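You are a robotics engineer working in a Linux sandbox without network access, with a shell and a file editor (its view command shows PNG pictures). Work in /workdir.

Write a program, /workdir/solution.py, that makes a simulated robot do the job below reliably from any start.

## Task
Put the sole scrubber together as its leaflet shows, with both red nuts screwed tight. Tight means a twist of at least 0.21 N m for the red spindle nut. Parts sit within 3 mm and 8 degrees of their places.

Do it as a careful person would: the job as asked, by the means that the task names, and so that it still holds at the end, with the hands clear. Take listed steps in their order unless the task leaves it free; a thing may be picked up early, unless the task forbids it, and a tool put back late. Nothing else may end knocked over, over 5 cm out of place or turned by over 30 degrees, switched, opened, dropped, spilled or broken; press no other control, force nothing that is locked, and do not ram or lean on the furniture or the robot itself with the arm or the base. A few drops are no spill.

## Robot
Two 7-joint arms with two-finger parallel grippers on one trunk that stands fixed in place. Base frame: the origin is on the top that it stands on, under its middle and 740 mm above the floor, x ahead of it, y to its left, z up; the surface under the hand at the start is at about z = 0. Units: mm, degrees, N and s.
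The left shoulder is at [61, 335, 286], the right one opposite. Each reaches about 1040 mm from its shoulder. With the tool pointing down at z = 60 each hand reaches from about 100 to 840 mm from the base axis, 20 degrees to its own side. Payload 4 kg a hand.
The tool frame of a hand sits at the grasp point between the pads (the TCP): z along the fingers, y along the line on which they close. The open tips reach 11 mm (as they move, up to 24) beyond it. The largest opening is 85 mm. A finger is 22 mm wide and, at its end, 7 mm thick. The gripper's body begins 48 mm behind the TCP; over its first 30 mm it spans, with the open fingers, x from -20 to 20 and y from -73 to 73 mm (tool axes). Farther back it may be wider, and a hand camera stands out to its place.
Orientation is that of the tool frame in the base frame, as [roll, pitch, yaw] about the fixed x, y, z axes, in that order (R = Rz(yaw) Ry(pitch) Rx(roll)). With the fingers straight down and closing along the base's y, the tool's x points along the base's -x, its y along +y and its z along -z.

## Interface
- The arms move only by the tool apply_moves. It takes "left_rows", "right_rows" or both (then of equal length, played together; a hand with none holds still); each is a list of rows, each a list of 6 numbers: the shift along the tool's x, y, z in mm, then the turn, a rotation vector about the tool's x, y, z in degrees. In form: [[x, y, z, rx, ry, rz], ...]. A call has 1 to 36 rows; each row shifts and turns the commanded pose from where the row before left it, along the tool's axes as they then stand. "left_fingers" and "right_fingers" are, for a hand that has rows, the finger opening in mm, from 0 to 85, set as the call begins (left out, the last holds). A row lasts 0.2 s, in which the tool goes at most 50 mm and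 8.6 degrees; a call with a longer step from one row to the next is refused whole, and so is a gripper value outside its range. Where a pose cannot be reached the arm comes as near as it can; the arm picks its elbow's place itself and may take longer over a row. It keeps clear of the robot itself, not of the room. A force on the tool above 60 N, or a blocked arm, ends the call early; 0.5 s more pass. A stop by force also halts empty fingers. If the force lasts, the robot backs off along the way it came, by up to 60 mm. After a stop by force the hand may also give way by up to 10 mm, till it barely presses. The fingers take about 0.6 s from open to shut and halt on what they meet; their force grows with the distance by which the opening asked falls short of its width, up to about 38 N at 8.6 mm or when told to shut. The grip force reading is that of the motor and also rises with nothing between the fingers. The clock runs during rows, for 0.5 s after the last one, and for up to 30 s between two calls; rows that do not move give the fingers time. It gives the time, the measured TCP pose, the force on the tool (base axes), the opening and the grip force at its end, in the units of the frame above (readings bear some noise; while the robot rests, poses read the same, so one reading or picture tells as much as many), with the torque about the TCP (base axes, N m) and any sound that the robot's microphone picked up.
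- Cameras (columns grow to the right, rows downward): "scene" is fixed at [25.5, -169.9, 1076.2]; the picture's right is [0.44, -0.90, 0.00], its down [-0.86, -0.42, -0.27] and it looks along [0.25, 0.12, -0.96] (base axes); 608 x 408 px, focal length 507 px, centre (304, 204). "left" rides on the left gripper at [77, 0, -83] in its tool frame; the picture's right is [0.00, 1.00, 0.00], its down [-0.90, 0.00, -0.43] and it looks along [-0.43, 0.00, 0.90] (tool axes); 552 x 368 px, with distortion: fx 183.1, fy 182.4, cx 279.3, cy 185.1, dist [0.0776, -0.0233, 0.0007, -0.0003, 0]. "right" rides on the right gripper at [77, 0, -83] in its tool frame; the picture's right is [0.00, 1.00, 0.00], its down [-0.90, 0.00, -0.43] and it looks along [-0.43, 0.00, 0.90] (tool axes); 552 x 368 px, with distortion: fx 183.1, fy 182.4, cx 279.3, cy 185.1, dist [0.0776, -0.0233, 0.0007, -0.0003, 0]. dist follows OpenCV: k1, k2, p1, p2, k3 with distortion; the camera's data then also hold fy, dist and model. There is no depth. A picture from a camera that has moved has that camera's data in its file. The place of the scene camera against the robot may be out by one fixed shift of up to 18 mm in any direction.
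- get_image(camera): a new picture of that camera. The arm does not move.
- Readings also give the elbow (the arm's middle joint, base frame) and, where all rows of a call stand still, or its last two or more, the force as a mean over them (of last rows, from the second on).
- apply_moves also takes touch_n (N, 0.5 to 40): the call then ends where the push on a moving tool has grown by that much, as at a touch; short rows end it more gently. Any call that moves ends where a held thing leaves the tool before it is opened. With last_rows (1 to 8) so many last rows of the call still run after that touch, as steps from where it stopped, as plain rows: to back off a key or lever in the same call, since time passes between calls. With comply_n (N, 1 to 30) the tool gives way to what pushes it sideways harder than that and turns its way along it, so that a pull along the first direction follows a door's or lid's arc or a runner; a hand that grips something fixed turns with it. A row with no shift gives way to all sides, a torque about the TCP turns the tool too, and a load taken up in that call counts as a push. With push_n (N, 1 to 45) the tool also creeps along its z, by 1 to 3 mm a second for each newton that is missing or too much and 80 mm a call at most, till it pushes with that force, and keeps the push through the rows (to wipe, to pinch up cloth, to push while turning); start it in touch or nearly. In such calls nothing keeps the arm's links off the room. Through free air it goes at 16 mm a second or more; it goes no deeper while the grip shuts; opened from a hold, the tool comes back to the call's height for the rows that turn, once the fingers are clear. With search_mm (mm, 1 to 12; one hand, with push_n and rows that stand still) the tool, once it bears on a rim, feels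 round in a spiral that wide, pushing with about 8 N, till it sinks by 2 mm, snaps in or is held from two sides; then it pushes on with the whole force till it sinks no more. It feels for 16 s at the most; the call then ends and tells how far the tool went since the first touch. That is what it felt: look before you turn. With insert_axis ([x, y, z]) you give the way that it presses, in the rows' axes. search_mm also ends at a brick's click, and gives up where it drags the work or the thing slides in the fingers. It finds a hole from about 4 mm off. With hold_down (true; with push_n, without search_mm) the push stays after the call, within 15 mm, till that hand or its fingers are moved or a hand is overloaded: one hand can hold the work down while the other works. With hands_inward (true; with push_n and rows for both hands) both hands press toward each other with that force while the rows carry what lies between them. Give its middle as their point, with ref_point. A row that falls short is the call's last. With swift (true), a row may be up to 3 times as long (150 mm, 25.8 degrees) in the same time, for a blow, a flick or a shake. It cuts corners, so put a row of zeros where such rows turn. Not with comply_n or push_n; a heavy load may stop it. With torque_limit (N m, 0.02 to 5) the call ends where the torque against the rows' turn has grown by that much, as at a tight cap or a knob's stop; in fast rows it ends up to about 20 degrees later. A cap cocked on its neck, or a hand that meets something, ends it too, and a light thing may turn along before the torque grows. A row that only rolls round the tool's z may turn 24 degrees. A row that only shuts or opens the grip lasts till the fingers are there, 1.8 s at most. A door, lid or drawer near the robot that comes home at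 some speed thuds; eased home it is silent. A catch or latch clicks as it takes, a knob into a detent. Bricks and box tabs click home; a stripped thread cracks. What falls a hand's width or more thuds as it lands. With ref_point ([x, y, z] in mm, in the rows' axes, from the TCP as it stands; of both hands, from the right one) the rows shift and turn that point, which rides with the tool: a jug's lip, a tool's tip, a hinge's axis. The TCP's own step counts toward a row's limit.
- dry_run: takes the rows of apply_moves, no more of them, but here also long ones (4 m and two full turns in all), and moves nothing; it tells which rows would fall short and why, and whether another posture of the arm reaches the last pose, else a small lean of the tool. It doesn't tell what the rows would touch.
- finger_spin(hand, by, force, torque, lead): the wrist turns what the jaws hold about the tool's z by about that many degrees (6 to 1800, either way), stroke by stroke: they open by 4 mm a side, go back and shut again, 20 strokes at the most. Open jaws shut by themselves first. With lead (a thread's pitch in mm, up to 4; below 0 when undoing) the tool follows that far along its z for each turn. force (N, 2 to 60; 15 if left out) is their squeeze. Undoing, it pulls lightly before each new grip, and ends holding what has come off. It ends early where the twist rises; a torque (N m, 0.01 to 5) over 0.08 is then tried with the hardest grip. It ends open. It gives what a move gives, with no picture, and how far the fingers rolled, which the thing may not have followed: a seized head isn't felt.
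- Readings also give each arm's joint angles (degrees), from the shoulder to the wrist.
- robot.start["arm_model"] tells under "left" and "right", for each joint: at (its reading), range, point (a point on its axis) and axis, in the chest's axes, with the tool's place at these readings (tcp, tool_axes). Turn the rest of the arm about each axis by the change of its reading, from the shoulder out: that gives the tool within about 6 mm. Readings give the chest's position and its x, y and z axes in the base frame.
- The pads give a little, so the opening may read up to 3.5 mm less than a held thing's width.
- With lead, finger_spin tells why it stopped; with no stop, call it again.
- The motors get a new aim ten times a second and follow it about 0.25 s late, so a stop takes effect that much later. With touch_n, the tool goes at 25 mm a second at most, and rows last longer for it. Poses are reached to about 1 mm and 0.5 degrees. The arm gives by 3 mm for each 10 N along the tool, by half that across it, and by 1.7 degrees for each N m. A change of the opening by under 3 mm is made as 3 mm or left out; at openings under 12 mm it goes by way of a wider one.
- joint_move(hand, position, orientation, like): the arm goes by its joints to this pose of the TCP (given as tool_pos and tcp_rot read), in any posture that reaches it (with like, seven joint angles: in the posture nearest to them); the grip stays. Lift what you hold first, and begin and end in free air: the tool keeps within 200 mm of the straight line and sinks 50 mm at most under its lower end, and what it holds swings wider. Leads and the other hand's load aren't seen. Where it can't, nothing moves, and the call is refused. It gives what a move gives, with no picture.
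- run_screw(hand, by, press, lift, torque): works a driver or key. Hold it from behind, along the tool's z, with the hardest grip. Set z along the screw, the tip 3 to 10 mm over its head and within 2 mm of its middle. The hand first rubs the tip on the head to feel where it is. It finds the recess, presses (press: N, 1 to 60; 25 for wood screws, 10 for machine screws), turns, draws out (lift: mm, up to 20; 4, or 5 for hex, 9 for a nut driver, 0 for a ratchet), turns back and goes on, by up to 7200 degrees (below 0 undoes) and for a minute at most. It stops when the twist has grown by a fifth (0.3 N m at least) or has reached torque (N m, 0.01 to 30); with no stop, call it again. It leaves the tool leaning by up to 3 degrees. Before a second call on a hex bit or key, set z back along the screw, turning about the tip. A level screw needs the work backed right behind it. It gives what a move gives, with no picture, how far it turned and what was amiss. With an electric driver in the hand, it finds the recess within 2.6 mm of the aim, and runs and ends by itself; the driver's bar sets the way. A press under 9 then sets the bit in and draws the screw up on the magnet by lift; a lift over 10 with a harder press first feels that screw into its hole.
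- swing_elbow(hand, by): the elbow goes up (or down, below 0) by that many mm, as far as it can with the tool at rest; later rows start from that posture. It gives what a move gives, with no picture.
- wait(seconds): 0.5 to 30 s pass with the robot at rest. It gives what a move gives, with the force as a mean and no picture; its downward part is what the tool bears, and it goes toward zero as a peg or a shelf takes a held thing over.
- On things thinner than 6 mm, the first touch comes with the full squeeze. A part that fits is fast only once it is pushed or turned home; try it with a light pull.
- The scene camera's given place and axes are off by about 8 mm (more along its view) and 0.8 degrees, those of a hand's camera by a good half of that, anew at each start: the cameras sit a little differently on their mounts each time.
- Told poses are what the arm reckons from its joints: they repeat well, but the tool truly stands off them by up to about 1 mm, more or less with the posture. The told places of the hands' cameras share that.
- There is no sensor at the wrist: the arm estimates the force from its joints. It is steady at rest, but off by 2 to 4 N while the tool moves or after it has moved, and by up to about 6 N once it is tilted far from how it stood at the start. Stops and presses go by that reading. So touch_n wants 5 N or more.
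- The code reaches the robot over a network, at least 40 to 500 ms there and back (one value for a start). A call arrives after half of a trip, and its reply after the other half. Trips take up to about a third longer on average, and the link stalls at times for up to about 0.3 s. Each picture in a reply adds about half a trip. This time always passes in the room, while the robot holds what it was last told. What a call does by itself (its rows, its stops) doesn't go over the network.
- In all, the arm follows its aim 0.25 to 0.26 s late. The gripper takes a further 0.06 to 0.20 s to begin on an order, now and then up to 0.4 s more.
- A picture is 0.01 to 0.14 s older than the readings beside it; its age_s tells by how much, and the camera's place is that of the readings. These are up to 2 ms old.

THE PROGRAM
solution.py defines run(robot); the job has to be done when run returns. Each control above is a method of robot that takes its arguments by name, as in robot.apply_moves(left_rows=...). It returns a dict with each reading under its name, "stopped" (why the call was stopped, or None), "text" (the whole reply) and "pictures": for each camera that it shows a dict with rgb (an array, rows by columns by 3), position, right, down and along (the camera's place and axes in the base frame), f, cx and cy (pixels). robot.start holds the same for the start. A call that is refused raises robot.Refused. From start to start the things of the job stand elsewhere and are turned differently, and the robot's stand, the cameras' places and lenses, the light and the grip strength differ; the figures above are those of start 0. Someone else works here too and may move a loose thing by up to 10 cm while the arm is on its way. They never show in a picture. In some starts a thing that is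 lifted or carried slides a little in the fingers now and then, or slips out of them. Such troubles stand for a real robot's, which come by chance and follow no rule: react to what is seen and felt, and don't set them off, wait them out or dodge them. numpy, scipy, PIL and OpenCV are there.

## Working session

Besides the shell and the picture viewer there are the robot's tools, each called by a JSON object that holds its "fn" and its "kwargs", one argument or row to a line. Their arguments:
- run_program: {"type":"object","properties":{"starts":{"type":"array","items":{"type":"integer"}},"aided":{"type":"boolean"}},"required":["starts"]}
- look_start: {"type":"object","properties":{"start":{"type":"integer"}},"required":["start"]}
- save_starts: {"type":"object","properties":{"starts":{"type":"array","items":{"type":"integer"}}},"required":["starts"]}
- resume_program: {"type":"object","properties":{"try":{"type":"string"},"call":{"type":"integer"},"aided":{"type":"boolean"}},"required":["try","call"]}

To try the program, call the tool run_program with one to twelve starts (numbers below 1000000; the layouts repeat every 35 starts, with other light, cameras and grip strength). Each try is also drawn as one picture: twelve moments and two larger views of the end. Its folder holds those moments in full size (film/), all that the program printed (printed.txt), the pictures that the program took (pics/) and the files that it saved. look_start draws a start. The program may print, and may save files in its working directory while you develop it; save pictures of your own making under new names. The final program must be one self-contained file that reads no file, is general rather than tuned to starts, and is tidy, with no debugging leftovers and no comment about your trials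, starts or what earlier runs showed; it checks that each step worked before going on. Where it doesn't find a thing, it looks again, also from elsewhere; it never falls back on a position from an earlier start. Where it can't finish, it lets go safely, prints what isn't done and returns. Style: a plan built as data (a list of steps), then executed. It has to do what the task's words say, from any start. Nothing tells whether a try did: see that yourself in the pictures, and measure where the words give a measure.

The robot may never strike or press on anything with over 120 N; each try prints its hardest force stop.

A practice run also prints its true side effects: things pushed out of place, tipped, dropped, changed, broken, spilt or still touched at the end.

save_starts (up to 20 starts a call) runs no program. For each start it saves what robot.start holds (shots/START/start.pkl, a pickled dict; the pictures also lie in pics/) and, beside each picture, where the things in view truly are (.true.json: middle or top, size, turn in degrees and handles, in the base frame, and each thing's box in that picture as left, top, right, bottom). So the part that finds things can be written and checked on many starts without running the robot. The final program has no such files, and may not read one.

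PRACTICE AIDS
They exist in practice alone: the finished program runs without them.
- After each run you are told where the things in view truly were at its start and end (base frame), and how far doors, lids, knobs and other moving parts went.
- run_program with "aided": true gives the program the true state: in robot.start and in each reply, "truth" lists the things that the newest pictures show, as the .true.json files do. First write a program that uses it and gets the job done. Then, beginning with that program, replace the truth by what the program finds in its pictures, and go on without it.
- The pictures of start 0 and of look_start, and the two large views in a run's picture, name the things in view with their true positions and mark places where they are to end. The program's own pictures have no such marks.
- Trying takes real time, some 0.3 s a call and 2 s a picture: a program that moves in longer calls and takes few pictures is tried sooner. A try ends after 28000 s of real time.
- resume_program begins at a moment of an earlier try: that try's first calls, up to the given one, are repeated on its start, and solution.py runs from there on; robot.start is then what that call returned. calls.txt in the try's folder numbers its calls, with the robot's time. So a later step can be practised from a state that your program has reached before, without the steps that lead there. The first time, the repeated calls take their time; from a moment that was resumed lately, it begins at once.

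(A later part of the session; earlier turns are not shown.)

```bash
cd /workdir; for s in 75 77 117 71; do echo "-- $s"; grep -E "TRIAL|^!!" runs/041_start$s/log.txt | cut -c7-130; grep JM runs/041_start$s/log.txt | tr '\n' ' '; echo; done
```

```text
-- 75
brush [-0.8  1.5  0.7] calls 15 foot 50.0 ok ([428.0, -20.0, 66.0], -89.0, 0) #77
brush [ 0.  -1.1  0.2] calls 7 foot 50.0 ok ([428.0, -19.0, 66.0], -90.0, 0) #93
brush [ 1.   1.2 -0.5] calls 11 foot 49.9 ok ([428.0, -21.0, 66.0], -90.0, 0) #101
brush [ 1.9  0.2 -0.2] calls 7 foot 50.0 ok ([427.0, -21.0, 66.0], -90.0, 0) #113
brush [0.5 0.6 0.1] calls 11 foot 50.2 ok ([428.0, -20.0, 66.0], -90.0, 0) #121
brush [ 1.6 -1.4  0.4] calls 7 foot 49.8 ok ([428.0, -20.0, 66.0], -90.0, 0) #133
brush [-0.2 -0.1 -0.6] calls 7 foot 50.2 ok ([428.0, -20.0, 66.0], -90.0, 0) #141
brush [-2.2 -1.3  0.5] calls 7 foot 49.7 ok ([428.0, -20.0, 66.0], -90.0, 0) #149
guard [-1.6 -1.1  0.3] calls 9 foot 50.2 ok ([429.0, -156.0, 81.0], -90.0, 0) #191
guard [ 1.5 -0.1  0. ] calls 9 foot 51.0 ok ([428.0, -156.0, 82.0], -90.0, 2) #201
guard [-0.3  1.1  0. ] calls 11 foot 51.4 ok ([429.0, -156.0, 83.0], -90.0, 3) #211
guard [-1.4  1.3  0. ] calls 12 foot 50.1 ok ([429.0, -156.0, 83.0], -90.0, 2) #223
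guard [-1.1  1.4  0.3] calls 30 foot 50.5 ok ([423.0, -156.0, 86.0], -90.0, 3) #236
guard [-1.3 -1.2 -0.7] calls 7 foot 49.2 ok ([429.0, -155.0, 83.0], -90.0, 3) #267
guard [-0.3  1.3 -0.3] calls 11 foot 49.7 ok ([430.0, -156.0, 83.0], -90.0, 3) #275
guard [-1.2  0.2 -0.2] calls 7 foot 49.9 ok ([429.0, -156.0, 83.0], -90.0, 2) #287
JM 20 1.00 JM 20 0.90 JM 40 1.10 JM 40 1.10 JM 80 1.30 JM 80 1.30 JM 160 1.60 JM 160 1.70 
-- 77
brush [ 0.4 -0.9  0.4] calls 7 foot 49.7 ok ([428.0, -120.0, 66.0], 90.0, 0) #82
brush [ 1.5 -1.5  0.3] calls 9 foot 49.7 ok ([427.0, -119.0, 66.0], 90.0, 0) #90
brush [-1.5  0.3 -0.2] calls 7 foot 49.9 ok ([428.0, -121.0, 66.0], 90.0, 0) #100
brush [-1.1  1.   0.6] calls 11 foot 50.0 ok ([429.0, -120.0, 66.0], 90.0, 0) #108
brush [ 1.5 -1.2 -0.6] calls 7 foot 49.7 ok ([427.0, -119.0, 66.0], 90.0, 0) #120
brush [-1.3 -0.2 -0.5] calls 7 foot 50.0 ok ([427.0, -120.0, 66.0], 90.0, 0) #128
brush [-1.4 -1.2 -0.2] calls 7 foot 49.7 ok ([427.0, -119.0, 66.0], 90.0, 0) #136
brush [ 0.4  1.2 -0.1] calls 7 foot 50.1 ok ([428.0, -121.0, 66.0], 90.0, 0) #144
guard [-1.4  0.1  0.2] calls 7 foot 49.9 ok ([428.0, -255.0, 81.0], 90.0, 0) #187
guard [ 1.9 -0.3 -0.2] calls 7 foot 49.9 ok ([428.0, -255.0, 81.0], 90.0, 0) #195
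guard [-2.2  0.6 -0.4] calls 7 foot 50.0 ok ([427.0, -255.0, 81.0], 90.0, 0) #203
guard [-1.5  0.9  0.3] calls 7 foot 49.7 ok ([427.0, -255.0, 81.0], 90.0, 0) #211
guard [-1.9 -1.4  0.7] calls 13 foot 50.1 ok ([427.0, -255.0, 81.0], 91.0, 0) #219
guard [ 1.9 -0.4  0.1] calls 9 foot 49.8 ok ([428.0, -255.0, 81.0], 90.0, 0) #233
guard [0.7 0.4 0.6] calls 7 foot 50.0 ok ([428.0, -255.0, 81.0], 91.0, 0) #243
guard [ 0.5  0.6 -0.5] calls 7 foot 49.7 ok ([428.0, -255.0, 81.0], 90.0, 0) #251
JM 20 1.00 JM 20 1.00 JM 40 1.10 JM 40 1.20 JM 80 1.40 JM 80 1.30 JM 160 1.80 JM 160 1.80 
-- 117
brush [0.4 0.3 0.3] calls 11 foot 49.9 ok ([427.0, -20.0, 66.0], -90.0, 0) #77
brush [-0.8 -0.8  0.8] calls 7 foot 50.2 ok ([427.0, -20.0, 66.0], -90.0, 0) #89
brush [1.3 0.4 0.1] calls 7 foot 49.9 ok ([427.0, -21.0, 66.0], -90.0, 0) #97
brush [1.6 1.  0.3] calls 11 foot 50.3 ok ([428.0, -21.0, 66.0], -90.0, 0) #105
brush [ 2.   0.4 -0.5] calls 7 foot 49.7 ok ([427.0, -21.0, 66.0], -91.0, 0) #117
brush [1.2 0.2 0.1] calls 7 foot 49.8 ok ([428.0, -21.0, 66.0], -90.0, 0) #125
brush [ 1.6  0.7 -0.3] calls 7 foot 49.7 ok ([427.0, -21.0, 66.0], -90.0, 0) #133
brush [-1.8  0.1 -0.2] calls 7 foot 50.0 ok ([427.0, -21.0, 66.0], -91.0, 0) #141
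guard [-0.2  0.6 -0.7] calls 11 foot 50.0 ok ([427.0, -155.0, 81.0], -91.0, 0) #183
guard [ 1.2  0.  -0.3] calls 7 foot 50.0 ok ([427.0, -155.0, 81.0], -91.0, 0) #195
guard [ 2.  -1.1 -0.6] calls 9 foot 49.9 ok ([427.0, -155.0, 81.0], -91.0, 0) #203
guard [ 0.7  1.  -0.6] calls 16 foot 50.3 ok ([428.0, -156.0, 82.0], -91.0, 1) #213
guard [-0.5 -1.4 -0. ] calls 14 foot 50.4 ok ([428.0, -156.0, 82.0], -90.0, 1) #230
guard [-1.7  0.1 -0.4] calls 8 foot 50.2 ok ([428.0, -156.0, 82.0], -91.0, 1) #245
guard [-1.5  0.1 -0.7] calls 9 foot 50.3 ok ([428.0, -155.0, 82.0], -91.0, 1) #254
guard [-2.1  1.   0.4] calls 7 foot 50.3 ok ([428.0, -156.0, 82.0], -90.0, 2) #264
JM 20 0.90 JM 20 1.00 JM 40 1.20 JM 40 1.10 JM 80 1.30 JM 80 1.40 JM 160 1.80 JM 160 1.70 
-- 71
brush [ 1.3 -0.5  0.1] calls 9 foot 49.9 ok ([428.0, -20.0, 66.0], 90.0, 0) #81
brush [0.7 0.1 0.7] calls 7 foot 49.9 ok ([428.0, -20.0, 66.0], 91.0, 0) #91
brush [-1.8  1.2 -0.6] calls 11 foot 50.1 ok ([428.0, -19.0, 66.0], 90.0, 0) #99
brush [-0.1 -0.8  0.5] calls 9 foot 50.1 ok ([429.0, -20.0, 66.0], 90.0, 0) #111
brush [-0.6 -1.2  0.4] calls 9 foot 50.0 ok ([429.0, -20.0, 66.0], 90.0, 0) #121
brush [ 1.5 -0.5  0.1] calls 7 foot 50.1 ok ([428.0, -20.0, 66.0], 90.0, 0) #131
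brush [0.8 0.1 0.3] calls 7 foot 50.0 ok ([429.0, -20.0, 66.0], 90.0, 0) #139
brush [0.5 0.9 0. ] calls 7 foot 49.5 ok ([428.0, -19.0, 66.0], 90.0, 0) #147
guard [-0.8  0.6  0.4] calls 11 foot 50.2 ok ([427.0, -155.0, 81.0], -90.0, 0) #193
guard [-1.7 -1.5  0.8] calls 7 foot 49.9 ok ([428.0, -154.0, 81.0], -90.0, 1) #205
guard [-1.9 -0.6 -0.5] calls 9 foot 50.1 ok ([428.0, -155.0, 81.0], -91.0, 0) #213
guard [ 2.  -1.1 -0.4] calls 9 foot 50.0 ok ([428.0, -155.0, 81.0], -91.0, 0) #223
guard [-1.   0.2  0.7] calls 7 foot 50.0 ok ([427.0, -155.0, 81.0], -89.0, 0) #233
guard [ 1.1  0.4 -0.3] calls 7 foot 50.0 ok ([427.0, -155.0, 81.0], -90.0, 0) #241
guard [-1.8  1.2  0.5] calls 11 foot 50.0 ok ([428.0, -155.0, 81.0], -90.0, 0) #249
guard [ 1.7  1.3 -0.2] calls 11 foot 49.9 ok ([427.0, -155.0, 81.0], -90.0, 0) #261
JM 20 1.00 JM 20 1.00 JM 40 1.10 JM 40 1.20 JM 80 1.30 JM 80 1.40 JM 160 1.80 JM 160 1.80 
```

```bash
cd /workdir; python dev/calls.py 041_start75 201 211 guard | sed 's/stopped in row \([0-9]*\).*as muc/row \1/' | cut -c1-190;echo;  python dev/calls.py 041_start75 236 267 guard | sed 's/stopped in row \([0-9]*\).*as muc/row \1/' | cut -c1-190
```

```text
201 t=441.9 apply l 9 {'touch_n': 15} p [ 428.1 -154.4  137.2] r [180.   0.   0.] w 4.0 g 18.2 F [-1.1  0.2 -0.4]   [([428.0, -155.0, 104.0], -90.0, 1)]
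202 t=442.7 apply l 1 {'touch_n': 12} p [ 426.8 -158.2  136.6] r [-180.    0.    0.] w 4.0 g 17.6 F [-1.3  1.5  0.3]   [([426.0, -159.0, 103.0], -90.0, 1)]
203 t=445.9 apply l 13 {'touch_n': 9} p [ 426.8 -158.4  121.4] r [180.  -0.   0.] w 4.0 g 17.7 F [-1.9  2.   7.6]   [([427.0, -159.0, 88.0], -90.0, 0)]
204 t=446.8 apply l 1 {'touch_n': 15} p [ 426.6 -153.8  124.4] r [-179.   -4.   -0.] w 4.0 g 17.4 F [-1.2  0.3  1.4]   [([429.0, -154.0, 91.0], -90.0, 3)]
205 t=449.5 apply l 13 {'touch_n': 9} p [ 426.6 -154.6  121.5] r [-179.   -4.   -0.] w 4.0 g 17.2 F [-0.7  0.3  0.6]  row 10 [([428.0, -155.0, 89.0], -91.0, 1)]
206 t=450.4 apply l 1 {'touch_n': 15} p [ 425.7 -155.1  128.6] r [-179.   -4.   -0.] w 4.0 g 17.5 F [-0.8 -1.   1.4]   [([427.0, -155.0, 96.0], -91.0, 1)]
207 t=453.6 apply l 13 {'touch_n': 9} p [ 426.1 -154.7  115.7] r [-179.   -4.   -0.] w 4.0 g 17.3 F [-1.6 -2.2  1.6]   [([427.0, -155.0, 83.0], -90.0, 1)]
208 t=456.6 apply l 14 {'touch_n': 6} p [ 424.  -154.2  117.9] r [-180.   -4.    0.] w 4.0 g 17.7 F [-0.4 -0.8  1.3]  row 12 [([426.0, -155.0, 85.0], -90.0, 2)]
209 t=458.6 apply l 7 {'touch_n': 12} p [ 429.1 -154.9  115.7] r [-180.    0.    0.] w 4.0 g 17.5 F [-1.1 -1.5  0.9]   [([428.0, -155.0, 83.0], -90.0, 2)]
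210 t=460.2 apply l 5 {'touch_n': 11} p [ 428.8 -155.3  115.4] r [-179.    0.    0.] w 4.0 g 17.2 F [-3.2  0.2  7. ]   [([428.0, -156.0, 82.0], -90.0, 2)]
211 t=462.6 apply l 9 {'touch_n': 15} p [ 428.8 -154.9  136.2] r [-179.    0.    0.] w 4.0 g 17.9 F [ 0.2 -0.5  0.4]   [([428.0, -155.0, 103.0], -90.0, 2)]

236 t=515.7 apply l 9 {'touch_n': 15} p [ 429.6 -155.   135.8] r [-180.   -0.    0.] w 4.0 g 17.1 F [-1.  -1.3 -1.5]   [([429.0, -155.0, 104.0], -90.0, 3)]
237 t=516.5 apply l 1 {'touch_n': 12} p [ 429.6 -158.5  135.5] r [-180.   -0.    1.] w 4.0 g 17.5 F [-1.1 -0.3 -1.1]   [([429.0, -159.0, 104.0], -89.0, 3)]
238 t=519.7 apply l 13 {'touch_n': 9} p [ 429.8 -159.8  121.3] r [180.  -1.   1.] w 4.0 g 17.2 F [-3.3  1.3  7. ]   [([430.0, -160.0, 89.0], -89.0, 2)]
239 t=520.8 apply l 1 {'touch_n': 15} p [ 429.3 -156.3  128.1] r [180.  -4.   1.] w 4.0 g 17.2 F [-0.6  0.1  0. ]   [([431.0, -157.0, 96.0], -90.0, 2)]
240 t=524.0 apply l 13 {'touch_n': 9} p [ 430.  -155.9  119.6] r [180.  -4.   0.] w 4.0 g 17.1 F [-0.4  1.3  7.5]   [([432.0, -157.0, 88.0], -90.0, 0)]
241 t=527.5 apply l 14 {'touch_n': 6} p [ 424.6 -156.3  120.3] r [180.  -5.   1.] w 4.0 g 17.8 F [0.9 0.7 1.3]  row 14 [([427.0, -157.0, 89.0], -90.0, 1)]
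242 t=529.5 apply l 7 {'touch_n': 12} p [ 430.9 -156.7  122.1] r [180.  -1.   1.] w 4.0 g 17.1 F [-3.9  2.9  5.1]   [([431.0, -157.0, 91.0], -89.0, 3)]
243 t=532.1 apply l 12 {'touch_n': 11} p [ 428.9 -157.5  118.9] r [180.  -0.   0.] w 4.0 g 17.7 F [-0.1  1.8  1. ]  row 10 [([429.0, -158.0, 88.0], -90.0, 0)]
244 t=533.1 apply l 1 {'touch_n': 15} p [ 427.3 -157.8  129.3] r [-180.   -4.    0.] w 4.0 g 17.3 F [ 1.2  0.9 -0.9]   [([429.0, -158.0, 99.0], -90.0, 4)]
245 t=536.3 apply l 13 {'touch_n': 9} p [ 427.5 -158.1  121. ] r [180.  -4.   0.] w 4.0 g 17.9 F [1.9 0.4 6.6]   [([430.0, -158.0, 90.0], -90.0, 3)]
246 t=537.2 apply l 1 {'touch_n': 15} p [ 427.8 -155.   123.1] r [-180.   -4.    0.] w 4.0 g 17.4 F [ 1.8 -1.1 -0.7]   [([430.0, -155.0, 92.0], -90.0, 3)]
247 t=538.0 apply l 1 {'touch_n': 15} p [ 429.  -155.7  128.7] r [-180.   -4.    0.] w 4.0 g 17.0 F [ 1.4  0.1 -0.8]   [([431.0, -156.0, 98.0], -90.0, 3)]
248 t=541.3 apply l 13 {'touch_n': 9} p [ 430.6 -156.   120. ] r [-180.   -4.    0.] w 4.0 g 17.4 F [0.6 1.4 7.1]   [([432.0, -156.0, 89.0], -90.0, 2)]
249 t=542.4 apply l 1 {'touch_n': 15} p [ 429.4 -158.2  128.3] r [-180.   -4.    0.] w 4.0 g 17.5 F [ 0.6  1.1 -1. ]   [([431.0, -158.0, 98.0], -90.0, 2)]
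250 t=545.6 apply l 13 {'touch_n': 9} p [ 429.8 -158.1  119.3] r [-180.   -4.    0.] w 4.0 g 17.4 F [1.3 1.2 6.2]   [([431.0, -158.0, 89.0], -90.0, 1)]
251 t=549.0 apply l 14 {'touch_n': 6} p [ 420.5 -158.   119.6] r [-180.   -4.    0.] w 4.0 g 17.4 F [2.3 1.  0.3]   [([422.0, -158.0, 89.0], -90.0, 1)]
252 t=551.0 apply l 7 {'touch_n': 12} p [ 425.8 -158.8  120.3] r [180.  -1.   0.] w 4.0 g 17.2 F [-0.6  0.4  5.4]   [([425.0, -159.0, 90.0], -90.0, 2)]
253 t=553.9 apply l 11 {'touch_n': 11} p [ 426.  -159.2  118.2] r [-180.    0.    1.] w 4.0 g 17.3 F [-0.4 -0.4  1.7]  row 11 [([426.0, -160.0, 88.0], -90.0, 0)]
254 t=555.0 apply l 1 {'touch_n': 15} p [ 428.9 -154.2  128.9] r [-179.   -4.    1.] w 4.0 g 17.6 F [-1.3 -0.6 -1. ]   [([431.0, -154.0, 99.0], -90.0, 4)]
255 t=558.2 apply l 13 {'touch_n': 9} p [ 429.3 -154.8  115.6] r [-179.   -4.    0.] w 4.0 g 17.0 F [-1.1 -3.3  2.3]   [([431.0, -155.0, 86.0], -90.0, 3)]
256 t=561.6 apply l 14 {'touch_n': 6} p [ 423.2 -154.2  118.8] r [-179.   -4.    1.] w 4.0 g 17.0 F [ 3.3 -3.1 -0.3]   [([425.0, -154.0, 89.0], -89.0, 4)]
257 t=563.6 apply l 7 {'touch_n': 12} p [ 428.1 -154.5  118.2] r [-179.    1.    1.] w 4.0 g 17.2 F [-1.6  0.2  4.7]   [([428.0, -154.0, 88.0], -90.0, 1)]
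258 t=565.2 apply l 5 {'touch_n': 11} p [ 427.7 -155.4  117.2] r [-179.    0.    1.] w 4.0 g 16.7 F [-3.3  1.4 10.7]   [([427.0, -155.0, 88.0], -89.0, 2)]
259 t=566.3 apply l 1 {'touch_n': 15} p [ 429.4 -155.1  121.4] r [-180.   -4.    0.] w 4.0 g 17.4 F [ 1.6 -0.2 -1. ]   [([432.0, -156.0, 92.0], -90.0, 5)]
260 t=567.2 apply l 1 {'touch_n': 15} p [ 428.7 -156.8  129.5] r [-180.   -4.    0.] w 4.0 g 17.3 F [ 1.4  1.4 -1.1]   [([431.0, -157.0, 100.0], -90.0, 5)]
261 t=570.4 apply l 13 {'touch_n': 9} p [ 429.9 -156.8  120.9] r [-180.   -4.    0.] w 4.0 g 17.7 F [2.3 1.4 6.7]   [([432.0, -157.0, 91.0], -90.0, 4)]
262 t=571.3 apply l 1 {'touch_n': 15} p [ 428.1 -155.7  123.9] r [-180.   -5.    1.] w 4.0 g 17.7 F [ 2.2 -0.7 -1. ]   [([431.0, -156.0, 94.0], -90.0, 5)]
263 t=574.4 apply l 13 {'touch_n': 9} p [ 429.  -156.   118.5] r [-180.   -5.    0.] w 4.0 g 17.5 F [ 1.7 -0.2 -1. ]  row 13 [([431.0, -156.0, 89.0], -90.0, 2)]
264 t=577.6 apply l 13 {'touch_n': 6} p [ 418.8 -155.6  119.8] r [-180.   -5.    0.] w 4.0 g 17.6 F [ 0.4 -0.7  0.2]   [([421.0, -156.0, 90.0], -90.0, 2)]
265 t=579.6 apply l 7 {'touch_n': 12} p [ 422.8 -155.4  116.5] r [-180.   -0.    0.] w 4.0 g 17.4 F [ 0.9 -0.6 -0.1]   [([422.0, -156.0, 87.0], -90.0, 3)]
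266 t=581.2 apply l 5 {'touch_n': 11} p [ 423.5 -155.4  114.8] r [-180.   -0.    0.] w 4.0 g 17.2 F [1.3 0.6 6.3]   [([423.0, -156.0, 86.0], -90.0, 3)]
267 t=583.6 apply l 9 {'touch_n': 15} p [ 423.3 -156.1  136.3] r [-180.   -0.    0.] w 4.0 g 17.3 F [ 1.1 -1.4 -0.5]   [([423.0, -156.0, 107.0], -90.0, 3)]
```

```bash
cd /workdir; ls; wc -l src/*.py; cat mk.sh; cat src/a_head.py
```

```text
dev
lg.sh
mk.sh
mont.py
pics
runs
shots
solution.py
src
start0
tt.py
viz
  207 src/a_head.py
  217 src/b_camera.py
  338 src/c_parts.py
   68 src/d_arm.py
  125 src/e_map.py
  146 src/f_hand.py
  345 src/g_plan.py
  395 src/h_job.py
 1841 total
#!/bin/sh
cd /workdir
if [ "$1" = final ]; then cat src/[a-h]_*.py > solution.py; else cat src/[a-h]_*.py dev/hooks.py dev/rec.py > solution.py; fi
python -m pyflakes solution.py 2>/dev/null; python -c "import solution"; rm -f log.txt
"""Put the sole scrubber together as its leaflet shows.

The hand cameras survey the bench, are calibrated on the housing, and yield the parts and a
height map of all that stands in the way.  PLAN is then executed step by step: for each step a
part, an arm and a grasp are chosen that keep clear of the map, and the result is checked.
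Lengths are in mm and angles in degrees; the bench top is at z = 0.
"""
from contextlib import suppress
from dataclasses import dataclass, field
from functools import cache, cached_property
from itertools import product

import cv2
import numpy as np
from scipy import ndimage
from scipy.optimize import least_squares
from scipy.spatial.transform import Rotation

# ---------------------------------------------------------------- the kit and its leaflet

PLAN = [  # (action, part, side of the housing: -1 right, 0 middle, +1 left)
    ("mount", "flange", -1), ("mount", "flange", 1), ("mount", "brush", 0),
    ("mount", "black ring", -1), ("mount", "black ring", 1),
    ("mount", "blue ring", -1), ("mount", "blue ring", 1),
    ("mount", "white ring", -1), ("mount", "white ring", 1),
    ("mount", "flange", -1), ("mount", "flange", 1),
    ("mount", "guard", -1), ("mount", "guard", 1),
    ("mount", "nut", -1), ("tighten", "nut", -1),
    ("mount", "nut", 1), ("tighten", "nut", 1),
]


@dataclass(frozen=True)
class Kind:
    slabs: tuple  # from its foot up: half sizes along its own x and y, and the height of each slab's top
    period: float  # the turn after which it fits again; 0 if it fits at any turn
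    width: float  # between the pads, which close along its y
    floor: float  # height of the fingertips over its foot when it is held
    falls: tuple = ()  # the other ways in which it can lie, as turns about its own axes

    @property
    def rests(self):
        """Its orientations on the bench, but for a turn about the upright."""
        turns = {(axis, sign * angle % 360) for axis, angle in self.falls for sign in (1, -1)}
        return [np.eye(3)] + [turn(*fall) for fall in sorted(turns)]

    @cached_property
    def half(self):
        return max(self.slabs)[:2]

    @property
    def height(self):
        return self.slabs[-1][2]

    @property
    def round(self):
        return self.half[0] == self.half[1]

    @property
    def middle(self):
        return np.array([0, 0, self.height / 2])

    @cached_property
    def hull(self):
        """Points whose convex hull is the part's."""
        points, bottom = [], 0.0
        for half_x, half_y, top in self.slabs:
            for z in (bottom, top):
                points += list(circle(half_x, z, 24)[0]) if self.round else product((-half_x, half_x), (-half_y, half_y), [z])
            bottom = top
        return np.array(points)

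    @cached_property
    def edges(self):
        """Points spread over the edges of that hull."""
        return self.hull[::2] if self.round else np.array([(a + b) / 2 for a, b in product(self.hull, self.hull)])

    def bottom(self, pose):
        """The height of the lowest point of a part in this pose."""
        return pose(self.hull)[:, 2].min()

    def quarter_turns(self, axes):
        """How many quarter turns between the pads stand a part with these axes upright."""
        up = abs(axes[2, 2]) if self.period == 90 else axes[2, 2]
        return 0 if up > 0.7 else 1 if abs(axes[2, 0]) > 0.7 else 2

    def face(self, pose, eye):
        """The height of the face that a part in this pose turns to an eye."""
        return self.height * (pose.inverse()(eye)[2] > self.height / 2)

    def upturned(self, pose):
        return pose * Pose(2 * self.middle, turn("x", 180))

    def plainly(self, pose):
        """The same pose of a round part told with its y level and, if both its faces are alike, its z upward."""
        if not self.round or pose.upright:
            return pose
        x, y, z = pose.R[:, 2] * (-1 if self.period == 90 and pose.R[2, 2] < 0 else 1)
        axes = turn("z", np.degrees(np.arctan2(y, x))) @ turn("y", np.degrees(np.arctan2(np.hypot(x, y), z)))
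        return Pose(pose(self.middle) - axes @ self.middle, axes)


ROUND_FALLS = (("y", 90), ("y", 180))
RING = Kind(((27.5, 27.5, 18.0),), 90.0, 55.0, 3.0, ROUND_FALLS)
KINDS = {"flange": Kind(((20.0, 20.0, 9.0),), 90.0, 40.0, 2.0, ROUND_FALLS),
         "black ring": RING, "blue ring": RING, "white ring": RING,
         "nut": Kind(((10.0, 10.0, 4.0), (15.0, 15.0, 14.0)), 0.0, 29.0, 4.0, ROUND_FALLS),
         "guard": Kind(((45.0, 9.0, 15.0), (45.0, 2.5, 62.0)), 180.0, 4.0, 40.0, (("x", 98), ("y", 90))),
         "brush": Kind(((45.0, 25.0, 12.0), (42.5, 22.5, 32.0)), 180.0, 45.0, 15.0, (("x", 90), ("y", 90), ("y", 180)))}
CELL, LEVEL_STEP = 2.0, 6.0  # of the bench maps
BOARD_Z = 300.0  # how high a leaning board is taken to be

# The housing, in its own frame: x across, y along, origin on the bench under its middle.
DECK_Z, FRAME_Z, COLLAR_Z, SHOULDER_Z, PIN_Z = 50.0, 57.0, 56.0, 122.0, 143.5
THREAD_Z = 135.0  # of a nut's foot as it takes the thread
SPINDLE_Y, SLOT_Y, COLLAR_R, FRAME_WALL = 80.0, 135.0, 16.0, 4.0
FRAMES = [(0.0, 45.7, 25.7), (-SLOT_Y, 45.7, 9.7), (SLOT_Y, 45.7, 9.7)]  # y, inner half sizes
HOUSING_HALF = (72.0, 152.0)
HUB_R, HOLE_HALF = 14.3, 6.5
THREAD_PITCH = 1.25

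UP = np.array([0.0, 0.0, 1.0])
HANDS = ("right", "left")
SIDE = {"right": -1, "left": 1}


# ---------------------------------------------------------------- small geometry

def turn(axis, angle):
    """Rotation matrix about one of the axes 'x', 'y', 'z'."""
    c, s = np.cos(np.radians(angle)), np.sin(np.radians(angle))
    return np.array({"x": [[1, 0, 0], [0, c, -s], [0, s, c]],
                     "y": [[c, 0, s], [0, 1, 0], [-s, 0, c]],
                     "z": [[c, -s, 0], [s, c, 0], [0, 0, 1]]}[axis], float)


def pointing_down(yaw, lean=0.0):
    """Tool axes with the camera looking toward yaw; lean tips the hand about its closing line."""
    return turn("z", yaw) @ np.diag([-1.0, 1.0, -1.0]) @ turn("y", lean)


def wrap(angle, period=360.0):
    return (angle + period / 2) % period - period / 2


def unit(vectors):
    return vectors / np.maximum(np.linalg.norm(vectors, axis=-1, keepdims=True), 1e-9)


@dataclass
class Pose:
    p: np.ndarray
    R: np.ndarray

    @staticmethod
    def flat(x, y, z=0.0, yaw=0.0):
        return Pose(np.array([x, y, z], float), turn("z", yaw))

    @property
    def yaw(self):
        return np.degrees(np.arctan2(self.R[1, 0], self.R[0, 0]))

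    @property
    def upright(self):
        """Whether a part in this pose stands level on its foot."""
        return bool(self.R[2, 2] > 0.9999)

    def __call__(self, points):
        return np.asarray(points) @ self.R.T + self.p

    def __mul__(self, other):
        return Pose(self(other.p), self.R @ other.R)

    def inverse(self):
        return Pose(-self.R.T @ self.p, self.R.T)

    def shifted(self, by):
        return Pose(self.p + by, self.R)

    def step_to(self, other):
        """The shift and the turn (rotation vector), in this pose's own axes, that lead to the other."""
        return np.r_[self.R.T @ (other.p - self.p), Rotation.from_matrix(self.R.T @ other.R).as_rotvec(degrees=True)]

    def nudged(self, step):
        """This pose after a shift and a turn (rotation vector) in its own axes."""
        return self * Pose(np.asarray(step[:3], float), Rotation.from_rotvec(step[3:], degrees=True).as_matrix())


def circle(radius, z, count=32):
    """Points of a level circle and their outward normals."""
    angles = np.linspace(0, 2 * np.pi, count, endpoint=False)
    normals = np.c_[np.cos(angles), np.sin(angles), np.zeros(count)]
    return normals * radius + UP * z, normals


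def rectangle(half_x, half_y, z, corner, spacing):
    """Points on the sides of a level rectangle, short of its corners, and their outward normals."""
    points, normals = [], []
    for normal in np.array([[1.0, 0, 0], [-1, 0, 0], [0, 1, 0], [0, -1, 0]]):
        along = np.cross(UP, normal)
        out, half = abs(normal @ [half_x, half_y, 0]), abs(along @ [half_x, half_y, 0]) - corner
        for offset in np.linspace(-half, half, max(2, int(2 * half / spacing) + 1)):
            points.append(normal * out + along * offset + UP * z)
            normals.append(normal)
    return np.array(points), np.array(normals)
```

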